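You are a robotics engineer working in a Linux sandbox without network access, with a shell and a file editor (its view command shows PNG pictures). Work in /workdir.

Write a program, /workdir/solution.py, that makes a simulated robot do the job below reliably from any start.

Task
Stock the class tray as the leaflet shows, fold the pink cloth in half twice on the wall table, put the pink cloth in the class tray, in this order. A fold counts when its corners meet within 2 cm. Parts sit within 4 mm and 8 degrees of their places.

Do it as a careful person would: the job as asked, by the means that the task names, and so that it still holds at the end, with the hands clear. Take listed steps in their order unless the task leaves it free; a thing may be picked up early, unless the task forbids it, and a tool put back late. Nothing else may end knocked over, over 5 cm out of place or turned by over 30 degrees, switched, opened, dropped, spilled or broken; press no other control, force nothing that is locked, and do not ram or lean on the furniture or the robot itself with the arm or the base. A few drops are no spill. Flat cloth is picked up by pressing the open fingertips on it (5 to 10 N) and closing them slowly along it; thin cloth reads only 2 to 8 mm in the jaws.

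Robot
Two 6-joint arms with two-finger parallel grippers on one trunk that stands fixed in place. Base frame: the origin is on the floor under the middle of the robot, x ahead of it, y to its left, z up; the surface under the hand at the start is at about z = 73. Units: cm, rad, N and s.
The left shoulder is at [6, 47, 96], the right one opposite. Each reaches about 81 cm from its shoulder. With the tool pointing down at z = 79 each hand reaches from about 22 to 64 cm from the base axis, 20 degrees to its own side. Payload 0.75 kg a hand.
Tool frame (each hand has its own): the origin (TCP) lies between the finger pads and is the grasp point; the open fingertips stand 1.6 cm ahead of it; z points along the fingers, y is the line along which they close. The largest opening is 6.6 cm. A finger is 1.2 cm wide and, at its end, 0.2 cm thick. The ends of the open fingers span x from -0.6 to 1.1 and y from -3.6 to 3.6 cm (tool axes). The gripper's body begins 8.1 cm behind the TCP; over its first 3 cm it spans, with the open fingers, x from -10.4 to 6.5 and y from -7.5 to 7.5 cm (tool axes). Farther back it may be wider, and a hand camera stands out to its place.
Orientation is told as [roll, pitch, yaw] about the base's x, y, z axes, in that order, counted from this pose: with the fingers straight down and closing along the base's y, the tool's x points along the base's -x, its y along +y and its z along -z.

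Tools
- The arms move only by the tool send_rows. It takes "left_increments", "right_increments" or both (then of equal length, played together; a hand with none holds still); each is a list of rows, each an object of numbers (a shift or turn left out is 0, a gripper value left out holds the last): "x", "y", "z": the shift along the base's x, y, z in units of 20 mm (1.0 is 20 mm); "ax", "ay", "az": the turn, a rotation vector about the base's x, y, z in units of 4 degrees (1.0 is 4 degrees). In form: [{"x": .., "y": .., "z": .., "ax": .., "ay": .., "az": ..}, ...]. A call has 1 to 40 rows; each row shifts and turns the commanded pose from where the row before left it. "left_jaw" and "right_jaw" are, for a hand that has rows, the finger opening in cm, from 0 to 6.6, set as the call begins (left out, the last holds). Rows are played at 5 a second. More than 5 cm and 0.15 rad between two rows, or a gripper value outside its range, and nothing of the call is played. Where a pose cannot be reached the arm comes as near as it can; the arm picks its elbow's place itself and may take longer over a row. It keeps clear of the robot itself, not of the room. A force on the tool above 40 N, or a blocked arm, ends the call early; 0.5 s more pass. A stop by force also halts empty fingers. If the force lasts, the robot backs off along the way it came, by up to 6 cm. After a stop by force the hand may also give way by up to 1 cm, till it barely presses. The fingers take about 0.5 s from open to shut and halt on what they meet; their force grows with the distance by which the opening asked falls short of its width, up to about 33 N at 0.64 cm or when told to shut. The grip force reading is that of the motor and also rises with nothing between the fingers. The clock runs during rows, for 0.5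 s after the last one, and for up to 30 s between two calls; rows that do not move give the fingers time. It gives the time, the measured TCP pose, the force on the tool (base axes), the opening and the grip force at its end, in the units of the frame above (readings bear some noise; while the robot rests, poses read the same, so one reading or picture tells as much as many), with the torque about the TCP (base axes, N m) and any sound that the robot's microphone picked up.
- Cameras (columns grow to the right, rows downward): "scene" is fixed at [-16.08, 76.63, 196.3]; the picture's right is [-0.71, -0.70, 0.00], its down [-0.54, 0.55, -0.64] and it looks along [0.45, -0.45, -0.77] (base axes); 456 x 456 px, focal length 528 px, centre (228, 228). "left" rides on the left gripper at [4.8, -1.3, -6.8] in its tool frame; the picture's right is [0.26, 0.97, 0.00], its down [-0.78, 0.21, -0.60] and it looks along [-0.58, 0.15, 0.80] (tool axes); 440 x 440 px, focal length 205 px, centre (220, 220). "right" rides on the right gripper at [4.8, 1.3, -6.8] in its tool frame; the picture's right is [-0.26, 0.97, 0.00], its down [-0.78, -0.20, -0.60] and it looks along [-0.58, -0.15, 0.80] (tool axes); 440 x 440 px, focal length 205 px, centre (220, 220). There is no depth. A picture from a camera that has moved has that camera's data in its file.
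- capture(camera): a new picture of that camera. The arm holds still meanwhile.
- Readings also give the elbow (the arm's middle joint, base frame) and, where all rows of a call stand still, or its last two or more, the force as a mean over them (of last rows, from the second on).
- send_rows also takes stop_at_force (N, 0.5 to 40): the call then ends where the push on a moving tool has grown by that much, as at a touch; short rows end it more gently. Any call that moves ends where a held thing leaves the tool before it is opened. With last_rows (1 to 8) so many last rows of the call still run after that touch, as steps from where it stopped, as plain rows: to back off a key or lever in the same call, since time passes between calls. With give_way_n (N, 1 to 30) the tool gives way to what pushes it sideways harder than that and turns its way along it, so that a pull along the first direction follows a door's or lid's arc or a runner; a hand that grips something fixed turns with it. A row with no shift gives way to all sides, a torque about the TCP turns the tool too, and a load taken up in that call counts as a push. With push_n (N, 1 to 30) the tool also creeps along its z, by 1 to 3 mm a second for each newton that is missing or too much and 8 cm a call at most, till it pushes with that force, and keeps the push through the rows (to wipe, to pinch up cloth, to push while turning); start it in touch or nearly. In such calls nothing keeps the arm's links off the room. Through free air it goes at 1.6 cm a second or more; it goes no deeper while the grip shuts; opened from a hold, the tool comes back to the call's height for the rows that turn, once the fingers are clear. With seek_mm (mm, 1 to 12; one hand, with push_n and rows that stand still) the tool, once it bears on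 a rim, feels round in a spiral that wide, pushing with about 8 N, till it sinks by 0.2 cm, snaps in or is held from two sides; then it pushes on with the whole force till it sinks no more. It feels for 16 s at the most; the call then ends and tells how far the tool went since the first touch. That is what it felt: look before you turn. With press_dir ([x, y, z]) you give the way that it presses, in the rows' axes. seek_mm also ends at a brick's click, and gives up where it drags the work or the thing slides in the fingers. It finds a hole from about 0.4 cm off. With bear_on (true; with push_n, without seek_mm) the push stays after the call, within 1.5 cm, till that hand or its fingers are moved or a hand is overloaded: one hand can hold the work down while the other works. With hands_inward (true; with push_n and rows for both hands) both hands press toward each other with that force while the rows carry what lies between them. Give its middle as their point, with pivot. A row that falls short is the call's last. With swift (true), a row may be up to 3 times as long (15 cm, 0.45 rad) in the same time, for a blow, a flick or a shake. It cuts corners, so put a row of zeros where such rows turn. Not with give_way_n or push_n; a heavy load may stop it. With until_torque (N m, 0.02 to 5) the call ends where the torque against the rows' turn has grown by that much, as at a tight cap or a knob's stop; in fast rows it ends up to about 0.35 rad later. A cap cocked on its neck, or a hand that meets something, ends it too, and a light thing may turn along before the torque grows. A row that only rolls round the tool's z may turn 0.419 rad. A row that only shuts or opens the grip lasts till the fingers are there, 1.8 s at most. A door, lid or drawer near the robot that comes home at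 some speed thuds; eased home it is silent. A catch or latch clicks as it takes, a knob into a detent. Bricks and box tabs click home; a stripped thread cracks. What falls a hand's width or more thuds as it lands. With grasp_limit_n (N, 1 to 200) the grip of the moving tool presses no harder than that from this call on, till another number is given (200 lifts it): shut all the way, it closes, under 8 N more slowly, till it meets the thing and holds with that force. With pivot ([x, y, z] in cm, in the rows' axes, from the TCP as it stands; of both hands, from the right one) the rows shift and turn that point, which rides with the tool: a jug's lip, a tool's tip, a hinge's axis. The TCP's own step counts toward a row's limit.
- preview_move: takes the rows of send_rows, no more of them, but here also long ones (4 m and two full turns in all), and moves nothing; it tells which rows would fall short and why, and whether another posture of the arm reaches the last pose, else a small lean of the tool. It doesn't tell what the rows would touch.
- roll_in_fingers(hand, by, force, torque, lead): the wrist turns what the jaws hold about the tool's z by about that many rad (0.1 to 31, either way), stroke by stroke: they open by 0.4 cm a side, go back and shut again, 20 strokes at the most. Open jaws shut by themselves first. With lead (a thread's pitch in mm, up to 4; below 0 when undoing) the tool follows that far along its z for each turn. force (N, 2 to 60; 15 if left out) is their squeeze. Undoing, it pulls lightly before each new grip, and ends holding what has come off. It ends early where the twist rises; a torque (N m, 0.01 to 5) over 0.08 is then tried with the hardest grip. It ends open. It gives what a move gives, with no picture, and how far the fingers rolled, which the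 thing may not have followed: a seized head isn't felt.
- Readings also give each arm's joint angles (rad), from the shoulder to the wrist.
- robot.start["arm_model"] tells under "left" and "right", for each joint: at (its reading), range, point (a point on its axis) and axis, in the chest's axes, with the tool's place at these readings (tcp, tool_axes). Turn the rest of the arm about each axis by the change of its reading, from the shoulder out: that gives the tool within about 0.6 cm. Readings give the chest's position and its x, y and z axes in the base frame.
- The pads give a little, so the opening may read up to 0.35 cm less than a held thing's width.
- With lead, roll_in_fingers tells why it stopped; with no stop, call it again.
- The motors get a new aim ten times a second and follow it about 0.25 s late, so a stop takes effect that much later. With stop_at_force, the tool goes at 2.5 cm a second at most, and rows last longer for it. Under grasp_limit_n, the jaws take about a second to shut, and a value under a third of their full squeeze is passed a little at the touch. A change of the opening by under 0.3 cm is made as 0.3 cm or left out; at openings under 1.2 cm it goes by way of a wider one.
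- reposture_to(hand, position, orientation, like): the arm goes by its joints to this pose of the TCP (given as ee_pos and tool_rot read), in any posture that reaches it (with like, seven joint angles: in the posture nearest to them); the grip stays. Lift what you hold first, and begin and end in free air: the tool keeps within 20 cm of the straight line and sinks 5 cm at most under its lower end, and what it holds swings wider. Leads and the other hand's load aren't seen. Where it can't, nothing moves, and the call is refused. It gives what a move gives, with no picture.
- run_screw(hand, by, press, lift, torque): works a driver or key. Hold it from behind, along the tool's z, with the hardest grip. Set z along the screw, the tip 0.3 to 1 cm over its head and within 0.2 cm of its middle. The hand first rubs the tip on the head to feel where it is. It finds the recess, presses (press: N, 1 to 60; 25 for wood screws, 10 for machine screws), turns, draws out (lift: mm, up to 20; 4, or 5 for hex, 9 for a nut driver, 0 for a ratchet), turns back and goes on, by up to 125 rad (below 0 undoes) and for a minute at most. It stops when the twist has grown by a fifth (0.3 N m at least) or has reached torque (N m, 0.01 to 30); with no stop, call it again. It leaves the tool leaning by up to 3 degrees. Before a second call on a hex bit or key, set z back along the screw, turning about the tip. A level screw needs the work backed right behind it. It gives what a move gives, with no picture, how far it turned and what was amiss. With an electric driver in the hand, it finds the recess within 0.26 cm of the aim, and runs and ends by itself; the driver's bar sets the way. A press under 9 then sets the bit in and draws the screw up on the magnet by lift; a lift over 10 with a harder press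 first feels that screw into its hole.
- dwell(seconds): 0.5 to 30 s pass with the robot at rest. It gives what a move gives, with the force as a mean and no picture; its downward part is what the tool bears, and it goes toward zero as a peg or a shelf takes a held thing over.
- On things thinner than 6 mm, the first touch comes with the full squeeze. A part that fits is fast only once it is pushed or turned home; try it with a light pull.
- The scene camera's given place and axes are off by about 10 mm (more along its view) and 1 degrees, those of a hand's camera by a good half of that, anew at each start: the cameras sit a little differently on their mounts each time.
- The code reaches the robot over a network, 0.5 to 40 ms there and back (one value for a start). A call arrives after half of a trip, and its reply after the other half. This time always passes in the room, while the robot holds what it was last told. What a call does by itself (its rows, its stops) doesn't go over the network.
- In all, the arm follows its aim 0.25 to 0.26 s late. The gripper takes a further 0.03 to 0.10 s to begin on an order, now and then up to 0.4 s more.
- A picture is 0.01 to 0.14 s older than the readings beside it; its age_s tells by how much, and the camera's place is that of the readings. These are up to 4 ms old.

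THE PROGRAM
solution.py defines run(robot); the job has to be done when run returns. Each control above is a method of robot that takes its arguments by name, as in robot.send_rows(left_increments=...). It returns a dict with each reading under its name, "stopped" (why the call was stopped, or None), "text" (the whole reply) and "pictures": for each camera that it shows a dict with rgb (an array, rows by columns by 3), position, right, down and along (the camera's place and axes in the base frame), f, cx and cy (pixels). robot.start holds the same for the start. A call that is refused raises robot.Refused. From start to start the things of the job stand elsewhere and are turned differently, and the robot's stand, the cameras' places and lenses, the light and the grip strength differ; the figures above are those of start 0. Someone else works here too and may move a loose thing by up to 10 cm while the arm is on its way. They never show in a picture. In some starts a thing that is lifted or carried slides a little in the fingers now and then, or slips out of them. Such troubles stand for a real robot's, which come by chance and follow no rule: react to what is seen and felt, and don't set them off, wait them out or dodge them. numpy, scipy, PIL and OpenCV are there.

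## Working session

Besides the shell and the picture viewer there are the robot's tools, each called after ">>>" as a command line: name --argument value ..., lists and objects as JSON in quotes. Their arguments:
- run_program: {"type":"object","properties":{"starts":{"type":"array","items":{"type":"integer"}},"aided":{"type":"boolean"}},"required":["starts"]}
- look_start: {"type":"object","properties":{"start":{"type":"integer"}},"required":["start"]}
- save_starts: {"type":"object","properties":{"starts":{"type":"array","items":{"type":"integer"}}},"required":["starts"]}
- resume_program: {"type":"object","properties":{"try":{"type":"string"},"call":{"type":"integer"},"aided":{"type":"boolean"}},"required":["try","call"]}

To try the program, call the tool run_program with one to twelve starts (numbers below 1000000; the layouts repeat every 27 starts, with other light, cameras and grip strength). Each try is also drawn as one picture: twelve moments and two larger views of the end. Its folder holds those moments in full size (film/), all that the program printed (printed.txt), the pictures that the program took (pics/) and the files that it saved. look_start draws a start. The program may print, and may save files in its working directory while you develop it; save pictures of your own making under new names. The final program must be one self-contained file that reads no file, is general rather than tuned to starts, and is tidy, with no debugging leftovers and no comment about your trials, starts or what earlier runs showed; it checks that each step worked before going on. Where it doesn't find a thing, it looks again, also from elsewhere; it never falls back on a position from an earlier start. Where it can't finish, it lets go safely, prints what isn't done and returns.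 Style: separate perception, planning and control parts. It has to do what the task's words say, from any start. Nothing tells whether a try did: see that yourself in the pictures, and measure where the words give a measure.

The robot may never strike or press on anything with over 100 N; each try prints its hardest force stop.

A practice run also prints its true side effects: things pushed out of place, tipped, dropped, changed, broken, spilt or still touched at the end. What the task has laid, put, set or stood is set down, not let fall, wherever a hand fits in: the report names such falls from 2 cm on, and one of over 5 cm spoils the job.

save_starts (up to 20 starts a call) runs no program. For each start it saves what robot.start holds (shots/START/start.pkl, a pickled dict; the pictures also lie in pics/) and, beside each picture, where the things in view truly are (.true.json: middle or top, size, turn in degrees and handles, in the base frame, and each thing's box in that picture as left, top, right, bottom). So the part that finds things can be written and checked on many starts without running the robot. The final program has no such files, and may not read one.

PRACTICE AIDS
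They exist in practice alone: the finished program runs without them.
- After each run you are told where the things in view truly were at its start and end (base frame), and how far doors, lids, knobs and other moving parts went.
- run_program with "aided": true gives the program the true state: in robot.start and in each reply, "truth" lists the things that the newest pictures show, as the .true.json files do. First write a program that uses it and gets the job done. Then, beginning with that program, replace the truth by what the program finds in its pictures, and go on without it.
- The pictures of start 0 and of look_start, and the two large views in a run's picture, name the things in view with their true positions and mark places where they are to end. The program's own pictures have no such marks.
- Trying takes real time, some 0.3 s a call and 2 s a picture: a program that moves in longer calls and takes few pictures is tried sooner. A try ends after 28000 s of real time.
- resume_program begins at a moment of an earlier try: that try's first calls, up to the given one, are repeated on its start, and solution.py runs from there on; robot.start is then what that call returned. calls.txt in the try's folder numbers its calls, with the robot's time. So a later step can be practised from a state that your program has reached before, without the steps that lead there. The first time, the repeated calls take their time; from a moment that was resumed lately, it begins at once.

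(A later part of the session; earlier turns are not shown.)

```bash
cd /workdir && cat src/a_head.py src/m_arm.py src/p_job.py
```

```text
"""Stock the class tray as the leaflet shows, fold the pink cloth twice and lay it in the tray.

Units are cm and rad in the robot's base frame. The file has five parts: geometry, perception,
planning, control and the job itself.
"""
from collections import namedtuple
from contextlib import suppress
from copy import copy
from dataclasses import dataclass, field, replace
from functools import lru_cache
from itertools import product
from math import acos, atan2, ceil, cos, degrees, hypot, pi, radians, sin

import cv2
import numpy as np
from numpy.linalg import norm
from scipy.ndimage import map_coordinates
from scipy.optimize import least_squares, linear_sum_assignment
from scipy.spatial.transform import Rotation

TABLE_Z = 73.0
UP = np.array([0.0, 0.0, 1.0])
PAD = np.array([0.29, 0.0, 0.9])  # the middle of the finger pads in the tool's frame
TIP = np.array([0.29, 0.0, 1.6])  # the point between the fingertips


class Trouble(Exception):
    """A step did not work."""


# ======================================================================================
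# Geometry
# ======================================================================================

def rot(vector):
    return cv2.Rodrigues(np.asarray(vector, float))[0]


def rot_vector(matrix):
    return Rotation.from_matrix(matrix).as_rotvec()


def rot_y(angle):
    return np.array([[cos(angle), 0, sin(angle)], [0, 1, 0], [-sin(angle), 0, cos(angle)]])


def rot_z(angle):
    return np.array([[cos(angle), -sin(angle), 0], [sin(angle), cos(angle), 0], [0, 0, 1]])


def unit(vectors):
    return vectors / np.maximum(norm(vectors, axis=-1, keepdims=True), 1e-9)


def wrap(angle):
    return (angle + pi) % (2 * pi) - pi


def heading(angle):
    return np.array([cos(angle), sin(angle), 0.0])


def bearing(vector):
    return atan2(vector[1], vector[0])


def angle_between(a, b):
    return acos(np.clip(unit(a) @ unit(b), -1, 1))


class Pose:
    """A place p with axes R (columns). `a @ b` chains poses, `a(points)` maps points."""

    def __init__(self, p, R=np.eye(3)):
        self.p, self.R = np.array(p, float), np.array(R, float)

    def __matmul__(self, other):
        return Pose(self(other.p), self.R @ other.R)

    def __call__(self, points):
        return np.asarray(points, float) @ self.R.T + self.p

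    def local(self, points):
        return (np.asarray(points, float) - self.p) @ self.R

    def inverse(self):
        return Pose(-self.p @ self.R, self.R.T)

    def shifted(self, shift):
        return Pose(self.p + shift, self.R)

    def turned(self, vector, about=None):
        about = self.p if about is None else about
        turn = rot(vector)
        return Pose(about + turn @ (self.p - about), turn @ self.R)

    def toward(self, other, share):
        turn = rot(rot_vector(other.R @ self.R.T) * share)
        return Pose(self.p + (other.p - self.p) * share, turn @ self.R)

    def gap(self, other):
        return norm(other.p - self.p), norm(rot_vector(other.R @ self.R.T))


def tool_axes(azimuth, lean=0.0, roll=0.0):
    """Fingers down, leaning outward by `lean` toward `azimuth` and rolled about themselves."""
    return rot_z(azimuth) @ rot_y(pi - lean) @ rot_z(-roll)


class Kinematics:
    """One arm: waist, shoulder, elbow and a three-joint wrist."""

    UPPER_ARM, FOREARM, HAND = (5.955, 30.0), 30.0, 19.97
    LOW = np.array([-3.0, -1.78, 0.06, -3.0, -1.8, -3.0])
    HIGH = np.array([3.0, 1.2, 3.07, 3.0, 2.16, 3.0])

    def __init__(self, side):
        self.sign = 1 if side == "right" else -1
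        self.shoulder = np.array([6.0, -47.0 * self.sign, 96.0])

    def joints(self, q):
        """The elbow, the wrist and the tool's pose."""
        upper = rot_z(self.sign * q[0]) @ rot_y(q[1])
        lower = upper @ rot_y(q[2])
        hand = lower @ rot_z(self.sign * q[3]) @ rot_y(q[4]) @ rot_z(self.sign * q[5])
        elbow = self.shoulder + upper @ [self.UPPER_ARM[0], 0, self.UPPER_ARM[1]]
        wrist = elbow + lower[:, 2] * self.FOREARM
        return elbow, wrist, Pose(wrist + hand[:, 2] * self.HAND, hand)

    def forward(self, q):
        return self.joints(q)[2]

    def wrist_range(self, pose):
        return norm(pose.p - self.HAND * pose.R[:, 2] - self.shoulder)

    def inverse(self, pose, near=None):
        """The elbow-up joint angles of a pose; beyond reach, those of the stretched arm."""
        w = pose.p - self.HAND * pose.R[:, 2] - self.shoulder
        upper, bend = hypot(*self.UPPER_ARM), atan2(*self.UPPER_ARM)
        span = np.clip(norm(w), 5.0, upper + self.FOREARM - 1e-3)
        inner = acos((upper ** 2 + span ** 2 - self.FOREARM ** 2) / (2 * upper * span))
        q1 = atan2(hypot(w[0], w[1]), w[2]) - inner - bend
        q2 = acos((span ** 2 - upper ** 2 - self.FOREARM ** 2) / (2 * upper * self.FOREARM)) + bend
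        m = (rot_z(bearing(w)) @ rot_y(q1 + q2)).T @ pose.R
        q3, q4, q5 = atan2(m[1, 2], m[0, 2]), acos(np.clip(m[2, 2], -1, 1)), atan2(m[2, 1], -m[2, 0])
        signs = np.array([self.sign, 1, 1, self.sign, 1, self.sign])
        both = signs * wrap(np.array([[bearing(w), q1, q2, q3, q4, q5],
                                      [bearing(w), q1, q2, q3 + pi, -q4, q5 + pi]]))
        if near is None:
            return both[0]
        return both[np.argmin(norm(both - near, axis=1))]

    def nudge(self, q, point, target, joints):
        """Small turns of three joints that bring a point of the tool to a target; if these can't, the first three."""
        here, turns = self.forward(q)(point), np.zeros(6)
        levers = np.array([(self.forward(q + 1e-4 * joint)(point) - here) / 1e-4 for joint in np.eye(6)])
        if np.linalg.svd(levers[joints])[1][-1] < 6:
            joints = [0, 1, 2]
        for _ in range(2):
            turns[joints] += np.linalg.lstsq(levers[joints].T, target - self.forward(q + turns)(point), rcond=0.03)[0]
        return turns

    def reaches(self, pose, spare=1.0):
        q = self.inverse(pose)
        within = (q > self.LOW).all() and (q < self.HIGH).all()
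        return within and self.wrist_range(pose) < hypot(*self.UPPER_ARM) + self.FOREARM - spare

    def weight_torques(self, q):
        """Rough torques (N m) of the arm's own weight about the shoulder and the elbow."""
        elbow, wrist, tool = self.joints(q)
        out = heading(self.sign * q[0])
        masses = ((0.7 * elbow + 0.3 * self.shoulder, 0.8), (0.35 * elbow + 0.65 * wrist, 0.73),
                  (0.55 * wrist + 0.45 * tool.p, 0.72))
        return np.array([sum(0.0981 * m * (p - joint) @ out for p, m in masses[first:])
                         for first, joint in enumerate((self.shoulder, elbow))])


class Box:
    def __init__(self, pose, low, high):
        self.pose = Pose(pose((np.array(low) + high) / 2), pose.R)
        self.half = (np.array(high) - low) / 2
        self.centre, self.size = self.pose.p, norm(self.half)

    def distance(self, points):
        beyond = abs(self.pose.local(points)) - self.half
        return norm(np.maximum(beyond, 0), axis=-1) + np.minimum(beyond.max(-1), 0)


class Cylinder:
    def __init__(self, base, axis, radius, low, high, bore=-9.0):
        self.centre, self.axis, self.half = base + axis * (low + high) / 2, axis, (high - low) / 2
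        self.radius, self.bore, self.size = radius, bore, hypot(radius, self.half)

    def distance(self, points):
        offsets = points - self.centre
        along = offsets @ self.axis
        off_axis = np.sqrt(np.maximum((offsets ** 2).sum(-1) - along ** 2, 0))
        side, end = np.maximum(off_axis - self.radius, self.bore - off_axis), abs(along) - self.half
        return np.hypot(np.maximum(side, 0), np.maximum(end, 0)) + np.minimum(np.maximum(side, end), 0)


def circle(count):
    angles = np.arange(count) * 2 * pi / count
    return np.c_[np.cos(angles), np.sin(angles), np.zeros(count)]


def across(axis):
    """Two directions square to the axis and to each other."""
    first = unit(np.cross(axis, [1, 0, 0] if abs(axis[0]) < 0.7 else [0, 1, 0]))
    return np.array([first, np.cross(axis, first)])


def inset(points, corners):
    """How far points lie inside the anticlockwise corners."""
    inward = np.cross(UP, unit(np.roll(corners, -1, 0) - corners))
    return ((points[:, None] - corners) * inward).sum(2).min(1)


# ======================================================================================
# Control
# ======================================================================================

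TOOL_DOWN = np.diag([-1.0, 1.0, -1.0])
ROW_SHIFT, ROW_TURN = 2.0, radians(4.0)
WAIST, SHOULDER, ELBOW, WRIST = 0, 1, 2, 4


class Lag:
    """How far each soft joint trails its command, learnt while the arm works."""

    FRICTION = np.radians([0.15, 0.6, 0.3, 0.25, 0.3, 0.3])
    PER_TORQUE = np.radians([0.0, 0.06, 0.04, 0.0, 0.0, 0.0])
    SAG = np.radians([0.0, -0.13, -0.12, 0.0, 0.0, 0.0])

    def __init__(self, kinematics):
        self.kinematics = kinematics
        prior = np.stack([np.zeros(6), self.SAG, self.FRICTION, self.PER_TORQUE], 1)
        self.normal = np.tile(np.diag([0.1, 10.0, 0.5, 30.0]), (6, 1, 1))
        self.moment = np.einsum("jab,jb->ja", self.normal, prior)
        self.weights = prior
        self.recent = np.zeros((2, 6))

    def features(self, q, way):
        load = np.r_[0, self.kinematics.weight_torques(q), 0, 0, 0]
        return np.stack([np.ones(6), load, way, way * abs(load)], 1)

    def expected(self, q, way):
        return (self.features(q, way) * self.weights).sum(1) + (self.recent * [1 - way, 1 + way]).sum(0) / 2

    def learn(self, q, way, lag, moved):
        x = self.features(q, way) * moved[:, None]
        self.normal += x[:, :, None] * x[:, None, :]
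        self.moment += x * lag[:, None]
        self.weights = np.linalg.solve(self.normal, self.moment[..., None])[..., 0]
        self.recent *= ~moved
        self.correct(way * moved, lag - self.expected(q, way))

    def correct(self, way, miss):
        """Allow for what the joints have just fallen short by, until they next turn far."""
        self.recent += 0.55 * np.clip(miss, -0.01, 0.01) * [way < 0, way > 0]


class Arm:
    """Moves one hand to true poses, allowing for joint friction and joint offsets."""

    def __init__(self, robot, side):
        self.robot, self.side = robot, side
        self.kinematics = Kinematics(side)
        self.camera = HandCamera(self.kinematics)
        self.lag = Lag(self.kinematics)
        self.offsets = np.zeros(6)
        self.way, self.turned_at = np.zeros(6), np.zeros(6)
        self.take(robot.start)
        self.aim = self.q.copy()
        self.aim_known = False
        self.load = self.other = None

    def take(self, reply):
        turn = Rotation.from_euler("xyz", reply[self.side + "_tool_rot"]).as_matrix()
        self.read = Pose(reply[self.side + "_ee_pos"], turn @ TOOL_DOWN)
        self.q = self.kinematics.inverse(self.read, np.delete(reply[self.side + "_joint angles"], 2))
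        self.width = reply[self.side + "_width"]
        self.force = np.array(reply[self.side + "_contact_force"])
        self.reply = reply

    @property
    def pose(self):
        return self.kinematics.forward(self.q + self.offsets)

    def angles(self, pose, near=None):
        """The joint readings at which the tool truly has this pose."""
        return self.kinematics.inverse(pose, (self.q if near is None else near) + self.offsets) - self.offsets

    def jump(self, pose):
        """Go to a pose through free air by the joints; the command is exactly known afterwards."""
        q = self.kinematics.inverse(pose) - self.offsets
        self.way = np.sign(q - self.q)
        aim = q + self.lag.expected(q, self.way)
        goal = self.kinematics.forward(aim)
        orientation = Rotation.from_matrix(goal.R @ TOOL_DOWN).as_euler("xyz")
        self.take(self.robot.reposture_to(hand=self.side, position=goal.p.tolist(), orientation=orientation.tolist(),
                                          like=np.insert(aim, 2, 0.0).tolist()))
        self.aim, self.aim_known = aim, True

    def renew_aim(self):
        """In free air, set a command that was only reckoned."""
        if not self.aim_known and self.q[WRIST] > 0.2:
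            with suppress(self.robot.Refused):
                self.jump(self.pose)

    def trace(self, poses, step):
        """Joint angles along straight lines through the poses, easing out at the end."""
        here, q, angles = self.pose, self.q, []
        for pose in poses:
            shift, turn = here.gap(pose)
            count = max(1, ceil(shift / step), ceil(turn / (0.035 * step)))
            for share in np.arange(1, count + 1) / count:
                q = self.angles(here.toward(pose, share), q)
                angles.append(q)
            here = pose
        before = angles[-2] if len(angles) > 1 else self.q
        if abs(q - before).max() > 0.02:
            angles.insert(-1, 0.25 * before + 0.75 * q)
        return angles

    def aims(self, angles, least=radians(0.1)):
        """Commands that lead each joint by its friction in the way that it turns."""
        aims, last, self.turned_at = [], self.q, self.q
        for q in angles:
            turning = abs(q - last) > least
            way = np.where(turning, np.sign(q - last), self.way)
            self.turned_at = np.where(way != self.way, last, self.turned_at)
            self.way, last = way, np.where(turning, q, last)
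            aims.append(q + self.lag.expected(q, self.way))
        return aims

    def rows(self, aims):
        rows, here = [], self.kinematics.forward(self.aim)
        for aim in aims:
            pose = self.kinematics.forward(aim)
            shift, turn = here.gap(pose)
            count = max(1, ceil(shift / 4.8), ceil(turn / 0.145))
            values = np.r_[(pose.p - here.p) / ROW_SHIFT, rot_vector(pose.R @ here.R.T) / ROW_TURN] / count
            rows += [dict(zip(("x", "y", "z", "ax", "ay", "az"), values.tolist()))] * count
            here = pose
        self.aim = aims[-1]
        return rows

    def guess_aim(self, friction=1.0):
        """Reckon the command from the readings after a call has changed it by itself."""
        self.aim = self.q + friction * self.lag.expected(self.q, self.way)
        self.aim_known = False

    def review(self):
        """Learn from the joints that have just slid: their lag if the command is known, else the command."""
        slid = (self.q - self.turned_at) * self.way
        if abs(self.aim - self.q - self.lag.expected(self.q, self.way)).max() > radians(3.0):
            say('  LOST AIM', self.side, np.degrees(self.aim - self.q), self.q)  #D
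            self.guess_aim()
        elif self.aim_known:
            self.lag.learn(self.q, self.way, self.aim - self.q, slid > radians(1.0))
        else:
            self.aim = np.where(slid > radians(0.6), self.q + self.lag.expected(self.q, self.way), self.aim)

    def move(self, *poses, step=3.0, **options):
        return follow({self: self.trace(poses, step)}, **options)

    def can_follow(self, poses):
        """Whether the robot would play this path to its end."""
        rows = copy(self).rows(self.trace(poses, 2.5))
        return "fall short" not in self.robot.preview_move(**{self.side + "_increments": rows[:40]})["text"]

    def turns_to(self, point, target, joints):
        return self.kinematics.nudge(self.q + self.offsets, point, target, joints)

    def turn(self, *turns, free=True):
        """Turn some joints a little from where they are; the others rest in the middle of their friction."""
        angles, self.way = [self.q + turn for turn in turns], np.zeros(6)
        if play({self: self.rows(self.aims(angles, radians(0.025)))}) and free:
            self.lag.correct(self.way, angles[-1] - self.q)

    def nudge(self, point, target):
        """Correct the place of a point of the tool without the shoulder, which sticks the most."""
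        self.turn(self.turns_to(point, target, [WAIST, ELBOW, WRIST]))

    def jaws(self, width, rows=2, **options):
        """Work the fingers while no joint leans on its friction, so that the hand keeps still."""
        self.way = np.zeros(6)
        play({self: self.rows([self.q + self.lag.expected(self.q, self.way)] * rows)}, width, **options)

    def picture(self):
        return self.robot.capture(camera=self.side)["pictures"][self.side]

    def look(self):
        return self.camera.view(self.picture(), self.q, self.offsets, self.width)


def play(rows, jaw=None, **options):
    """Send each arm its rows; false if the robot stopped, which sets both arms' commands to where they are."""
    first_arm, count = next(iter(rows)), max(map(len, rows.values()))
    for first in range(0, count, 40):
        call = {arm.side + "_increments": (own + [{}] * (count - len(own)))[first:first + 40] for arm, own in rows.items()}
        call.update({arm.side + "_jaw": float(jaw) for arm in rows if jaw is not None})
        reply = first_arm.robot.send_rows(**call, **options)
        for arm in (first_arm, first_arm.other):
            arm.take(reply)
            if reply["stopped"]:
                arm.guess_aim(0.0)
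        if reply["stopped"]:
            return False
    return True


def follow(angles, **options):
    """Lead each arm through its list of joint angles."""
    done = play({arm: arm.rows(arm.aims(own)) for arm, own in angles.items()}, **options)
    for arm in angles if done else ():
        arm.review()
    return done


def move_together(arms, paths, **options):
    """Move both hands along paths with equally many close poses."""
    angles = {arm: [arm.q] for arm in arms}
    for arm, path in zip(arms, paths):
        for pose in path:
            angles[arm].append(arm.angles(pose, angles[arm][-1]))
    return follow({arm: own[1:] for arm, own in angles.items()}, **options)


def glide(arms, goals, step=1.5, **options):
    """Move both hands straight to their goals."""
    gaps = np.array([arm.pose.gap(goal) for arm, goal in zip(arms, goals)])
    count = max(2, ceil((gaps / (step, 0.08)).max()))
    shares = np.arange(1, count + 1) / count
    return move_together(arms, [[arm.pose.toward(goal, share) for share in shares] for arm, goal in zip(arms, goals)], **options)


def press(rows, force, **options):
    """Play rows while the fingertips press on the table; the soft arms would skid outward under a push straight down."""
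    play(rows, push_n=force, press_dir=[-0.37, 0, -0.93], **options)
    for arm in rows:
        arm.guess_aim(0.0)


def level_fingertips(arms, force):
    """Tilt the pressing hands in small steps until both fingertips of each bear alike."""
    ways = dict.fromkeys(arms, 0)
    for _ in range(8):
        rows = {}
        for arm in arms:
            closing = arm.pose.R[:, 1]
            tilt = degrees(closing[2]) + 0.1
            way = -np.sign(tilt) * (abs(tilt) > 0.13)
            step = way * radians(0.75 * abs(tilt) + (0.08 if way == ways[arm] else 0.25))
            turn = unit(np.cross(closing, UP)) * step / ROW_TURN
            rows[arm], ways[arm] = [{"ax": turn[0], "ay": turn[1]}, {}], way or ways[arm]
        say('  tilt', [round(degrees(a.pose.R[2, 1]), 2) for a in arms])  #D
        if not any(own[0]["ax"] or own[0]["ay"] for own in rows.values()):
            return
        press(rows, force)


# ======================================================================================
# The job: getting to know the room
# ======================================================================================

# Looks for the left hand: x, y, z, then turn from the radial direction, lean and roll in degrees.
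CLOTH_LOOKS = [(32, 14, 100, 0, 0, 20), (36, 4, 102, 0, 10, 55), (42, -2, 100, 0, 25, 20), (45, 0, 96, 35, 25, -35),
               (40, 8, 90, -30, 10, 70), (38, 12, 90, 0, -10, -20), (28, 20, 88, 0, 25, 0)]
PART_LOOKS = [(35, 30, 95, 15, -15, 0), (35, 48, 95, -17, -15, 0), (44, 54, 94, -25, -20, 0), (44, 39, 94, -3, -20, 0),
              (44, 24, 94, 16, -20, 0), (54, 24, 94, 10, -5, 0), (54, 39, 94, -5, -5, 0), (54, 54, 94, -23, -5, 0),
              (60, 50, 92, -18, 10, 0), (60, 34, 92, -2, 10, 0)]
TRAY_LOOKS = [(36, 32, 100, 0, 0, 15), (48, 32, 98, 0, -10, 25)]
LOOK_CHANGES = [(0, 0, 0, 0, 0, 0), (-2, 4, 3, 0, -5, -20), (-1, -2, 2, 0, 5, 20)]
PARKING = (36, 42, 98, 0, 0, 0)


def look_pose(arm, x, y, z, turn, lean, roll):
    """A pose given for the left hand; the right one takes its mirror image."""
    side = -arm.kinematics.sign
    place = np.array([x, side * y, z])
    azimuth = bearing(place - arm.kinematics.shoulder) + side * radians(turn)
    return Pose(place, tool_axes(azimuth, radians(lean), side * radians(roll)))


class Station:
    """The two arms and what they know of the room."""

    def __init__(self, robot):
        self.robot = robot
        self.left, self.right = self.arms = Arm(robot, "left"), Arm(robot, "right")
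        self.left.other, self.right.other = self.right, self.left
        self.room = None

    def travel(self, arm, goal, load=None, jaw=None):
        """Go through free air to above the goal, once the other hand is out of the way."""
        other = arm.other
        if norm(other.pose.p - goal.p) < 33 and other.pose.p[1] * other.kinematics.sign > -25:
            self.park(other)
        self.go(arm, goal, load, jaw)

    def go(self, arm, goal, load=None, jaw=None):
        if jaw is not None and raised(arm.pose).p[2] > arm.pose.p[2] + 0.5:
            arm.move(raised(arm.pose))
        if arm.q[WRIST] < 0.08:
            self.unfold_wrist(arm)
        route = plan_route(arm.kinematics, self.room, arm.pose, goal, load) if self.room else [goal]
        if not arm.move(*route, step=3.5 if load else 4.5, jaw=jaw):
            raise Trouble(f"the {arm.side} hand was stopped on its way")
        if norm(arm.pose.p - route[-1].p) > 2.0:
            say('  SHORT', arm.side, arm.pose.p - route[-1].p, arm.q)  #D
            arm.move(route[-1])
        arm.renew_aim()

    @staticmethod
    def unfold_wrist(arm):
        """Bend the wrist back to its usual side, high above the table."""
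        q = arm.kinematics.inverse(arm.pose.shifted(8 * UP))
        arm.move(arm.pose.shifted(8 * UP))
        say('  UNFOLD', arm.side, arm.q)  #D
        arm.jump(arm.kinematics.forward(np.r_[q[:3], 0.0, 0.6, 0.0]))

    def park(self, arm):
        self.travel(arm, look_pose(arm, *PARKING))

    def release(self, arm, opening):
        arm.jaws(opening, 3)
        arm.load = None
        arm.move(raised(arm.pose), step=2.0)

    def let_go(self):
        """Empty both hands and lift them clear; a part that is still held is first lowered onto what is below it."""
        for arm in self.arms:
            if arm.load and arm.width > 1.0:
                drop = distances(self.room.floors(), arm.load.moved(arm.pose).hull()).min()
                arm.move(arm.pose.shifted(-max(drop - 0.3, 0) * UP), step=1.0, stop_at_force=20)
            if arm.width < 6.0 or raised(arm.pose).p[2] > arm.pose.p[2] + 0.5:
                self.release(arm, min(arm.width + 2.0, 6.6))

    def looks(self, arm, places, load=None):
        views = []
        for place in places:
            self.travel(arm, look_pose(arm, *place), load, None if load else 6.6)
            view = arm.look()
            views.append(view.without([load.moved(view.tool)]) if load else view)
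        return views

    def calibrate(self):
        """Find the hand cameras' mounts and the arms' joint offsets from the sight of the open cloth; gives both hands' views."""
        shots, trouble = {arm: [] for arm in self.arms}, None
        for change in LOOK_CHANGES:
            for arm in self.arms:
                for place in CLOTH_LOOKS:
                    self.travel(arm, look_pose(arm, *np.add(place, change)), jaw=6.6)
                    shots[arm].append((arm.picture(), arm.read, arm.q))
                self.park(arm)
            try:
                offsets, views = find_all_offsets([arm.camera for arm in self.arms], shots.values(), [arm.width for arm in self.arms])
            except Trouble as cause:
                trouble = cause
                continue
            self.left.offsets, self.right.offsets = offsets
            return views
        raise trouble

    def get_to_know_room(self):
        for arm in self.arms:
            arm.jump(look_pose(arm, *PARKING))
        left_views, right_views = self.calibrate()
        cloth_views, part_views = left_views + right_views, self.looks(self.left, PART_LOOKS) + left_views
        low, high = find_table(part_views + right_views, find_cloth(cloth_views))
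        self.room = Room(low, high, find_board(part_views, low, high), find_leaflet(cloth_views + part_views[:7], low, high))
        self.look_for_tray()
        self.note_cloth(cloth_views)
        self.search(leaflet_parts(), part_views, low + [0, 55, 0], high)

    def note_cloth(self, views):
        """Note where the open cloth lies; false if its four edges are not seen."""
        corners = find_cloth(views)
        say('  cloth', corners[:, :2].ravel(), tcloth())  #D
        if np.isnan(corners).any():
            return False
        self.room.cloth, self.room.spots = corners, flat_spots(views, corners)
        return True

    def look_for_cloth(self):
        views = []
        for places in (CLOTH_LOOKS[:2], CLOTH_LOOKS[2:5]):
            for arm in self.arms[::-1]:
                views += self.looks(arm, places)
            if self.note_cloth(views):
                return
        raise Trouble("the cloth is not lying open on the table")

    def search(self, parts, views, low, high):
        low, high = np.maximum(low, self.room.low) - 1, np.minimum(high, self.room.high) + 1
        floors = (TABLE_Z, TABLE_Z + BOARD_TOP)
        maps = {kind: likely_places(views, kind, low, high, floors) for kind in {part.kind for part in parts}}
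        for part in parts:
            found = find_part(part, maps[part.kind], views)
            if found:
                self.room.parts[part.colour] = found

    def look_for(self, part, near):
        """Search round the place where a part was last, then all over the table."""
        room = self.room
        points = [room.low + [x, y, 0] for y in (85, 60, 40, 15) for x in (12, 34)]
        if near is not None:
            points = [near] + sorted(points, key=lambda point: norm(point - near))
        for point in points:
            arm, views = min(self.arms, key=lambda arm: norm(arm.kinematics.shoulder - point)), []
            for pose in looks_round(arm.kinematics, room, point):
                self.travel(arm, pose, jaw=6.6)
                views.append(arm.look())
                dbg(arm, 'search', None)  #D
            if views:
                self.search([part], views, point - 17, point + 17)
            say('  searched', part, point, room.parts.get(part.colour) and room.parts[part.colour].centre)  #D
            if part.colour in room.parts:
                return
        raise Trouble(f"the {part} is nowhere to be seen")

    def look_for_tray(self, load=None):
        views = self.looks(self.right, TRAY_LOOKS, load)
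        tray = find_tray(views, self.room.stocked, self.room.low, self.room.high)
        if tray is None:
            raise Trouble("the tray is nowhere to be seen")
        self.room.tray = tray
```

```bash
cd /workdir && cat src/h_plan.py src/q_stock.py
```

```text
# ======================================================================================
# Planning: grasps, places and routes
# ======================================================================================

TRAVEL_Z = TABLE_Z + 8.7
GRIP_HEIGHT = {SPOOL: -0.1, TUBE: 2.2, POT: 0.8}
MOUTHS = {SPOOL: Tray.PEG_TOP, TUBE: 2.76, POT: 1.83}
BEST_PITCH = {SPOOL: radians(20), TUBE: radians(35), POT: radians(30)}


def grid(xs, ys, zs):
    return np.stack(np.meshgrid(xs, ys, zs), -1).reshape(-1, 3)


@lru_cache
def hand_points(opening):
    """Points on the gripper, in its frame."""
    fingers = [grid(np.linspace(-0.5 - 0.3 * back, 1.05 + 0.17 * back, 4),
                    np.outer([-1, 1], opening / 2 + np.array([0, 0.3 + 0.41 * back])).ravel(), [1.6 - back])
               for back in (0, 0.5, 1, 1.5, 2, 2.6, 3.3, 4, 5, 6, 7, 8.3)]
    return np.vstack([*fingers,
                      grid([-2.6, 0, 2.6], np.linspace(-7.5, 7.5, 11), [-8.1, -11.1]),
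                      grid([-10.4, -8, -5.5], [-2.5, 0, 2.5], [-8.1, -10.5, -13]),
                      grid([3.5, 5, 6.5], [-3, -1, 1, 3], [-6.5, -8.1, -10.5]),
                      grid([-4, 4], [-4, 0, 4], [-14, -17, -20, -23])])


class Room:
    """All that is known of the table and of what stands on it."""

    def __init__(self, low, high, board, leaflet):
        self.low, self.high, self.board, self.leaflet = low, high, board, leaflet
        self.tray = self.cloth = self.spots = None
        self.parts, self.stocked = {}, []

    def seated(self, part):
        return replace(part, centre=self.tray.pose(part.place + part.kind.half * UP), axis=self.tray.pose.R[:, 2])

    def is_seated(self, part):
        miss = self.tray.pose.local(part.foot) - part.place
        return norm(miss[:2]) < 0.45 and abs(miss[2]) < 0.55 and part.axis[2] > 0.985

    def things(self, skip=None):
        loose = [part for part in self.parts.values() if skip is None or part.colour != skip.colour]
        return loose + [self.seated(part) for part in self.stocked]

    def floors(self):
        table = Box(Pose([0, 0, 0]), self.low - 5 * UP, self.high)
        return [table] + [thing.solids()[0] for thing in (self.board, self.tray) if thing]

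    def fixtures(self):
        """The wall, the robot's own deck and the leaflet."""
        origin = Pose([0, 0, 0])
        solids = [Box(origin, (self.high[0] - 0.3, -99, 0), (120, 99, 200)), Box(origin, (-30, -40, 0), (17, 40, 83))]
        return solids + ([self.leaflet] if self.leaflet else [])

    def obstacles(self, skip=None):
        solids = self.fixtures() + [solid for thing in (self.board, self.tray) if thing for solid in thing.solids()[1:]]
        return solids + [solid for part in self.things(skip) for solid in part.solids()]


def distances(solids, points):
    low, high = points.min(0), points.max(0)
    near = [s for s in solids if norm(s.centre - np.clip(s.centre, low, high)) < s.size + 3]
    return np.min([s.distance(points) for s in near] + [np.full(len(points), 9.0)], 0)


def clearance(pose, opening, obstacles, floors=()):
    """The room round the hand, less an allowance that grows with the distance from the fingertips."""
    local = hand_points(opening)
    points, allowance = pose(local), 0.06 * (1.6 - local[:, 2])
    room = (distances(obstacles, points) - allowance).min()
    return -1.0 if floors and (distances(floors, points) - allowance).min() < 0 else room


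def posture_cost(kinematics, pose):
    """How awkward a pose and the lift from it are for the arm; infinite if out of reach."""
    if pose.R[2, 2] > -0.55 or abs(pose.R[2, 1]) > 0.36:
        return np.inf
    lifted = pose.shifted(9 * UP)
    span = max(kinematics.wrist_range(pose), kinematics.wrist_range(lifted))
    if span > 59.7:
        return np.inf
    q = kinematics.inverse(pose)
    spare, bend = np.minimum(q - kinematics.LOW, kinematics.HIGH - q), min(q[4], kinematics.inverse(lifted)[4])
    if spare.min() < 0.04 or bend < 0.1:
        return np.inf
    return (0.1 * max(span - 54, 0) ** 2 + 8 * np.maximum(0.3 - spare, 0).max() + 6 * max(0.35 - bend, 0)
            + 0.5 * q[3] ** 2 + 0.1 * q[5] ** 2 + 8 * pose.R[2, 1] ** 2)


def crowding_cost(room):
    return np.inf if room < -0.15 else 6 * max(1.2 - room, 0) ** 3


def axis_frame(axis):
    first, second = across(axis)
    return np.c_[first, second, axis]


def spins(part):
    """Frames with z along the part's axis; for a lying part, only those whose x is about vertical."""
    if part.upright:
        return [axis_frame(part.axis) @ rot_z(a) for a in np.radians(np.arange(0, 360, 10))]
    side = unit(np.cross(UP, part.axis))
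    level = np.c_[np.cross(side, part.axis), side, part.axis]
    return [level @ rot_z(a) for a in np.radians([-20, -10, 0, 10, 20, 160, 170, 180, 190, 200])]


Move = namedtuple("Move", "cost pose opening", defaults=(np.inf, None, 0.0))


def best_move(moves):
    return min(moves, key=lambda move: move.cost, default=Move())


def plan_grasp(kinematics, room, part, pitch):
    """The best way to take a part with the fingers at this angle to its axis."""
    obstacles, floors, kind, moves = room.obstacles(part), room.floors(), part.kind, []
    height = GRIP_HEIGHT[kind] if abs(pitch) < 1.0 else 0.0
    for frame in spins(part):
        axes = frame @ tool_axes(0, pitch)
        pose = Pose(part.centre + height * part.axis - axes @ PAD, axes)
        cost = posture_cost(kinematics, pose)
        if cost == np.inf:
            continue
        for spare in (2.1, 1.2):
            opening = min(2 * kind.radius + spare, 6.6)
            tips = np.vstack([pose(hand_points(width)[:16]) for width in (opening, 2 * kind.radius)])
            rise = max((0.75 if part.upright else 0.2) - distances(floors, tips).min(), 0)
            lifted = pose.shifted(rise * unit(UP - axes[2, 1] * axes[:, 1]))
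            bite = (lifted(hand_points(0)[:16]) - part.centre)[:, 2].min() - (0.4 if part.upright else -0.2) * min(kind.half, 1)
            if bite < 0 or (part.upright and kind is not SPOOL):
                gap = clearance(lifted, opening, obstacles, floors)
                moves.append(Move(cost + crowding_cost(gap) + 0.8 * (2.1 - spare) + 0.5 * rise, lifted, opening))
    return best_move(moves)


def holding_poses(held, goal):
    """Tool poses that bring a held part (given in the tool's frame) to the goal."""
    frame = axis_frame(held.axis)
    if not goal.upright:
        side = unit(np.cross(held.axis, np.cross([0, 1, 0], held.axis)))
        frame = np.c_[np.cross(side, held.axis), side, held.axis]
    return [Pose(goal.centre - spin @ frame.T @ held.centre, spin @ frame.T) for spin in spins(goal)]


def plan_release(kinematics, room, held, goals, heights=(0.0,), present=None):
    """The best pose for letting go at one of the goals (cost, part); the part may be let go a little high."""
    obstacles, moves = room.obstacles(held), []
    floors = [Box(floor.pose.shifted(-0.25 * UP), -floor.half, floor.half) for floor in room.floors()]
    for goal_cost, goal in goals:
        for pose in holding_poses(held, goal):
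            cost = goal_cost + posture_cost(kinematics, pose)
            if present and norm(present.p - pose.p) < 12:
                cost += min(10 * present.gap(pose)[1], 2.0)
            for height, spare in product(heights, (2.1, 0.8)) if cost < np.inf else ():
                opening, raised = min(2 * held.kind.radius + spare, 6.6), pose.shifted(height * UP)
                gap = clearance(raised, opening, obstacles, floors)
                fall_cost = 2 * height + 40 * (height > 2)
                moves.append(Move(cost + crowding_cost(gap) + fall_cost + 0.3 * (2.1 - spare), raised, opening))
    return best_move(moves)


def mouth_of(part):
    """Where the part's foot enters its cup or meets its peg, in the tray's frame."""
    return np.r_[part.place[:2], MOUTHS[part.kind]]


def release_heights(part):
    return (0.0, 0.6, 1.2, 1.7, 2.4) if part.kind is SPOOL else (0.0,)


def plan_carry(kinematics, room, part, goals, heights=(0.0,)):
    """The grasp that suits both where the part is and where it is to go."""
    moves = []
    for pitch in np.radians(np.arange(-20, 51, 5) if part.upright else np.arange(40, 141, 10)):
        grasp = plan_grasp(kinematics, room, part, pitch)
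        cost = grasp.cost + 3 * (pitch - BEST_PITCH[part.kind]) ** 2 * part.upright
        if cost < best_move(moves).cost:
            release = plan_release(kinematics, room, part.moved(grasp.pose.inverse()), goals, heights)
            moves.append(grasp._replace(cost=cost + release.cost))
    return best_move(moves)


def relay_spot(room, shoulders, part):
    """A smooth, free spot on the cloth that both hands reach."""
    points, creases = room.spots
    span = np.max([norm((points - shoulder)[:, :2], axis=1) for shoulder in shoulders], 0)
    room_round = distances(room.obstacles(part), points + UP)
    return points[np.argmin(span + 500 * creases + 3 * np.maximum(7 - room_round, 0))]


def bare_spot(room):
    """Where both hands reach the bare strip between the table's front edge and the cloth, and its width there."""
    near_edge, ys = room.cloth[[0, 3]], np.arange(-8.0, 5.0)
    widths = np.minimum(np.interp(ys, near_edge[:, 1], near_edge[:, 0]) - room.low[0], 9.0)
    best = np.argmax(np.minimum(widths, 7.0) - 0.03 * abs(ys + 2))
    return np.array([room.low[0] + widths[best] / 2 + 0.1, ys[best], TABLE_Z]), widths[best]


def relay_goals(part, spot):
    """Standing on the spot, or else lying there, best with the cap toward the robot."""
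    goals = [(0.0, replace(part, centre=spot + part.kind.half * UP, axis=UP))]
    if not part.upright:
        goals += [(10 + 2 * turn ** 2, replace(part, centre=spot + part.kind.radius * UP, axis=heading(pi + turn)))
                  for turn in np.radians(np.arange(-180, 180, 20))]
    return goals


def looks_round(kinematics, room, point):
    """Poses from which the hand's camera sees the surroundings of a point from several sides."""
    away, poses = (point - kinematics.shoulder) * [1, 1, 0], []
    for short, aside in ((5, -8), (5, 8), (15, 5), (15, -5)):
        azimuth = bearing(away) + aside / norm(away)
        for span in np.clip(norm(away) - short, 28, 60) - np.arange(0, 20, 3):
            lean = radians(np.interp(span, (50, 60), (-12, 15)))
            pose = Pose(kinematics.shoulder + span * heading(azimuth) - 4 * UP, tool_axes(azimuth, lean))
            if kinematics.reaches(pose) and clearance(pose, 6.6, room.obstacles()) > 1.5:
                poses.append(pose)
                break
    return poses


def raised(pose, load=None):
    """The pose, lifted until the hand and its load are above all that stands on the table."""
    points = hand_points(6.6) if load is None else np.vstack([hand_points(6.6), load.hull()])
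    return pose.shifted(max(TRAVEL_Z - pose(points)[:, 2].min(), 0) * UP)


def plan_route(kinematics, room, start, goal, load=None):
    """Poses from above the start to above the goal, swung by the joints and drawn in where needed."""
    ends = [raised(start, load), raised(goal, load)]
    first, last = (kinematics.inverse(pose) for pose in ends)
    count = max(2, ceil(abs(last - first).max() / 0.15))
    obstacles, routes = room.obstacles(load), []
    for inward in (0, 5, 10, 16):
        route = []
        for share in np.arange(1, count) / count:
            pose = kinematics.forward(first + share * (last - first))
            pull = inward * min(1, 3 * share, 3 - 3 * share) * unit((kinematics.shoulder - pose.p) * [1, 1, 0])
            route.append(raised(pose.shifted(pull), load))
        routes.append((min(min(clearance(pose, 6.6, obstacles) for pose in route), 1.0) - 0.01 * inward, route))
    return [ends[0], *max(routes, key=lambda route: route[0])[1], ends[1]]


# ======================================================================================
# The job: stocking the tray
# ======================================================================================

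DIP_JOINTS = [WAIST, SHOULDER, WRIST]
SEARCH_PATTERN = [(0, 0), (0, 0), (-0.15, 0), (0.15, 0), (0, 0.15), (0, -0.15), (0, 0), (-0.25, 0), (0.25, 0)]


class Stocker:
    """Brings the parts to the tray; the left hand sets each down for the right one in the middle of the table."""

    def __init__(self, station):
        self.station, self.room = station, station.room
        self.left, self.right = station.arms
        self.last_seen = None

    def stock(self, part):
        self.last_seen, troubles = None, []
        for _ in range(14):
            if part.colour not in self.room.parts:
                self.station.look_for(part, self.last_seen)
            try:
                if self.advance(self.room.parts[part.colour]):
                    return
            except Trouble as trouble:
                say('TROUBLE', G['r'].n, part, trouble)  #D
                troubles.append(str(trouble))
                self.room.parts.pop(part.colour, None)
                self.station.let_go()
                if len(troubles) > 5:
                    break
        raise Trouble(troubles[-1] if troubles else f"the {part} could not be stood up")

    def advance(self, part):
        """Take the part one step nearer to its place; true once it sits there."""
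        room, self.last_seen = self.room, part.centre
        if room.is_seated(part):
            room.stocked.append(room.parts.pop(part.colour))
            return True
        if part.upright:
            grasp = plan_carry(self.right.kinematics, room, part, [(0, room.seated(part))], release_heights(part))
            if grasp.pose:
                held = self.pick(self.right, part, grasp)
                return held is not None and self.insert(held)
        goals = self.relay(part)
        arm, grasp = min(((arm, plan_carry(arm.kinematics, room, part, goals)) for arm in self.station.arms),
                         key=lambda choice: choice[1].cost)
        if grasp.pose is None:
            raise Trouble(f"no hand can get at the {part}")
        held = self.pick(arm, part, grasp)
        if held:
            self.put_down(arm, goals)
        return False

    def relay(self, part):
        """Spools catch in cloth, so they go beside it; tubes and pots go on it, where they cannot roll."""
        if part.kind is SPOOL:
            return relay_goals(part, bare_spot(self.room)[0])
        return relay_goals(part, relay_spot(self.room, [arm.kinematics.shoulder for arm in self.station.arms], part))

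    def sight(self, arm, part, radius):
        view = arm.look()
        seen = refit_part(part, view, radius)
        dbg(arm, 'sight', seen or part)  #D
        if seen is None:
            raise Trouble(f"the {part} is not where it was")
        return seen if seen.upright else with_cap_found(seen, [view])

    def pick(self, arm, part, grasp):
        """Take a part and lift it a little; gives it in the tool's frame, or None if the grasp needs new thought."""
        say('pick', arm.side, part, part.centre, part.axis, desc(grasp))  #D
        self.station.travel(arm, grasp.pose.shifted(-5 * grasp.pose.R[:, 2]), jaw=6.6)
        seen = self.sight(arm, part, 3.0)
        if norm(seen.centre - part.centre) > 1.2 or seen.axis @ part.axis < 0.95:
            self.room.parts[part.colour] = seen
            return None
        pose = grasp.pose.shifted(seen.centre - part.centre)
        arm.move(raised(pose), pose.shifted(3.0 * UP), step=2.0, jaw=grasp.opening)
        seen = self.sight(arm, seen, 1.5)
        pose = grasp.pose.turned(np.cross(part.axis, seen.axis) * (not part.upright), part.centre).shifted(seen.centre - part.centre)
        arm.move(pose.shifted(0.15 * UP), step=1.2)
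        for _ in range(2):
            if norm(arm.pose(PAD) - pose(PAD)) > 0.18:
                arm.nudge(PAD, pose(PAD))
        say('  at', arm.pose.p - pose.p)  #D
        arm.jaws(0.0, 6, grasp_limit_n=7)
        arm.jaws(0.0, grasp_limit_n=200)
        say('  width', arm.width, arm.reply[arm.side + '_gripper_force'], arm.pose.p - pose.p)  #D
        held = seen.moved(arm.pose.inverse())
        if not (self.holds(arm, part) and arm.move(arm.pose.shifted(2 * UP), step=1.0)):
            raise Trouble(f"the fingers did not get hold of the {part}")
        arm.load = replace(held, centre=held.centre * [1, 0, 1], axis=unit(held.axis * [1, 0, 1]))
        del self.room.parts[part.colour]
        return arm.load

    @staticmethod
    def holds(arm, part):
        return abs(arm.width - 2 * part.kind.radius + 0.2) < 0.45

    def carry(self, arm, pose):
        try:
            self.station.travel(arm, pose, arm.load)
        finally:
            self.last_seen = arm.pose.p

    def feel(self, arm, screens=()):
        """Look at the held part, except where things may hide it; gives the view."""
        if not self.holds(arm, arm.load):
            raise Trouble(f"the {arm.load} slipped out of the fingers")
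        view = arm.look()
        found = refit_held(arm.load, view.without(screens))
        dbg(arm, 'held', found.moved(view.tool), norm(found.centre - arm.load.centre), found.centre)  #D
        if found.fit > 0.35:
            arm.load = found
        return view

    def put_down(self, arm, goals):
        """Set the held part down without pressing on it."""
        for _ in range(3):
            release = plan_release(arm.kinematics, self.room, arm.load, goals)
            if release.pose is None:
                raise Trouble(f"the {arm.load} cannot be set down as it is held")
            goal = arm.load.moved(release.pose)
            self.carry(arm, release.pose)
            arm.move(release.pose.shifted(2.5 * UP), step=2.0)
            self.feel(arm)
            pose = min(holding_poses(arm.load, goal), key=lambda pose: pose.gap(release.pose)[1])
            if pose.gap(release.pose)[1] < 0.15:
                break
        arm.move(pose.shifted(0.9 * UP), step=1.0)
        middle = arm.load.centre
        for _ in range(3):
            above = (arm.pose(middle) - goal.centre)[2]
            if above > 0.35:
                arm.nudge(middle, arm.pose(middle) - (above - 0.2) * UP)
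        say('  down', arm.pose.p - pose.p, arm.force)  #D
        self.room.parts[goal.colour] = replace(goal, centre=arm.pose(middle) - (arm.pose(middle) - goal.centre) * UP)
        self.station.release(arm, release.opening)

    def refit_tray(self, view, stock, reaches):
        """False if the tray is not where it was."""
        tray = fit_tray(self.room.tray, stock, view.without(self.room.parts.values()), reaches)
        if tray.fit > 0.4:
            self.room.tray = tray
        dbgtray(self.right, tray)  #D
        return tray.fit > 0.4

    def survey(self, reaches=(10, 6, 4, 3, 2, 2), screens=()):
        """Look at the part in the right hand and at the tray behind it."""
        view = self.feel(self.right, screens)
        return self.refit_tray(view.without([self.right.load.moved(view.tool)]), self.room.stocked, reaches)

    def insert(self, part):
        """Bring the held part into its place; true if it is seen to sit there."""
        arm, room = self.right, self.room
        for aside in SEARCH_PATTERN:
            release = self.hover(part)
            if release.pose is None:
                break
            if self.line_up(aside) and self.dip():
                self.lower(part.place[2] + max((release.pose(arm.load.foot) - room.seated(part).foot)[2], 0.25))
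                self.station.release(arm, release.opening)
                return self.check_seat(part)
        self.put_down(arm, self.relay(part))
        return False

    def foot_miss(self):
        """Where the held part's foot is, from the middle of its mouth, in the tray's axes."""
        return self.room.tray.pose.local(self.right.pose(self.right.load.foot)) - mouth_of(self.right.load)

    def lean(self):
        return norm(np.cross(self.right.pose.R @ self.right.load.axis, self.room.tray.pose.R[:, 2]))

    def hover(self, part):
        """Hold the part upright just above its mouth, in a way that will let the fingers go; gives that release."""
        arm, room, height = self.right, self.room, 0.9
        for _ in range(8):
            release = plan_release(arm.kinematics, room, arm.load, [(0, room.seated(part))], release_heights(part), arm.pose)
            miss = self.foot_miss()
            say('  hover', part, miss, 'lean', degrees(self.lean()), desc(release))  #D
            if release.pose is None:
                break
            turn = arm.pose.gap(release.pose)[1]
            if norm(miss[:2]) < 0.8 and 0.4 < miss[2] < 1.6 and self.lean() < 0.045 and turn < 0.2:
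                return release
            if miss[2] < 0.4 and norm(miss[:2]) < 3:
                arm.move(arm.pose.shifted((1.4 - miss[2]) * UP), step=1.0)
            if norm(miss[:2]) > 3 or turn > 0.3:
                self.carry(arm, release.pose)
                if not self.survey((20, 14, 10, 8, 6, 4, 3, 2, 2)):
                    self.station.look_for_tray(arm.load)
            else:
                pose = release.pose.shifted(room.tray.pose(mouth_of(part) + height * UP) - release.pose(arm.load.foot))
                arm.move(pose.shifted(0.8 * UP), pose, step=1.5)
                self.survey()
                height += np.clip(0.9 - self.foot_miss()[2], -0.3, 0.7)
        return Move()

    def line_up(self, aside):
        """Shift the part until a turn of the shoulder alone would lead its foot into the mouth."""
        arm = self.right
        for _ in range(4):
            for attempt in range(4):
                if self.foot_miss()[2] < 0.15 or self.lean() > 0.075:
                    return False
                turns = arm.turns_to(arm.load.foot, self.room.tray.pose(mouth_of(arm.load) + [*aside, 0]), DIP_JOINTS)
                turns[SHOULDER] = 0.0
                off = norm(arm.kinematics.forward(arm.q + arm.offsets + turns)(arm.load.foot) - arm.pose(arm.load.foot))
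                say('    off', off)  #D
                if off < (0.06 if attempt else 0.1):
                    break
                arm.turn(turns)
            if attempt == 0:
                break
            self.survey()
        return True

    def dip(self):
        """Lower the lined-up part; true if its foot is seen to have entered the mouth."""
        arm, part, tray = self.right, self.right.load, self.room.tray.pose
        slant = arm.turns_to(part.foot, tray(mouth_of(part) - 0.4 * UP), DIP_JOINTS) * np.eye(6)[SHOULDER]
        onward = arm.turns_to(part.foot, arm.pose(part.foot) - 0.55 * UP, DIP_JOINTS)
        arm.turn(slant / 3, slant * 2 / 3, slant, slant, slant + onward, free=False)
        say('  dipped', self.foot_miss(), arm.force)  #D
        if self.foot_miss()[2] > 0.15 or -0.6 < self.foot_miss()[2] < -0.2:
            arm.turn(onward, 1.5 * onward, free=False)
        cup = replace(part, centre=tray(mouth_of(part) + (0.2 - part.kind.half) * UP), axis=tray.R[:, 2])
        self.survey(screens=[] if part.kind is SPOOL else [cup])
        miss = self.foot_miss()
        say('  PECK', part.kind.name, miss, 'IN' if miss[2] < -0.4 and norm(miss[:2]) < 0.55 else 'blocked', arm.force)  #D
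        return miss[2] < -0.4 and norm(miss[:2]) < 0.55

    def lower(self, level):
        """Slide the part down its hole or peg until its foot is at this level of the tray."""
        arm, tray = self.right, self.room.tray.pose
        now = arm.load.moved(arm.pose)
        start = arm.pose.turned(np.cross(now.axis, tray.R[:, 2]), now.foot).shifted(tray(np.r_[now.place[:2], level]) - now.foot)
        for _ in range(6):
            height = tray.local(arm.pose(arm.load.foot))[2]
            if height < level + 0.25:
                return
            arm.move(start.shifted(max(height - 2.0 - level, 0) * tray.R[:, 2]), step=0.7)
            say('  lower', tray.local(arm.pose(arm.load.foot)) - [*arm.load.place[:2], level], arm.force)  #D
            if tray.local(arm.pose(arm.load.foot))[2] > height - 0.1:
                return

    def check_seat(self, part):
        room, view = self.room, self.right.look()
        G['part'] = room.seated(part); G['t'] = None  #D
        self.refit_tray(view.without([room.seated(part)]), room.stocked, (12, 8, 6, 4, 3, 2, 2))
        seen = fit_part(room.seated(part), [view], [8, 8, 8, 40, 40, 40], (4, 3, 2, 2))
        dbg(self.right, 'seated', seen, room.tray.pose.local(seen.foot) - part.place, part_quality(seen, [view]));dbgtray(self.right, room.tray)  #D
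        if part_quality(seen, [view]) < 0.15 or not room.is_seated(seen):
            raise Trouble(f"the {part} did not go home")
        room.stocked.append(part)
        return True
```

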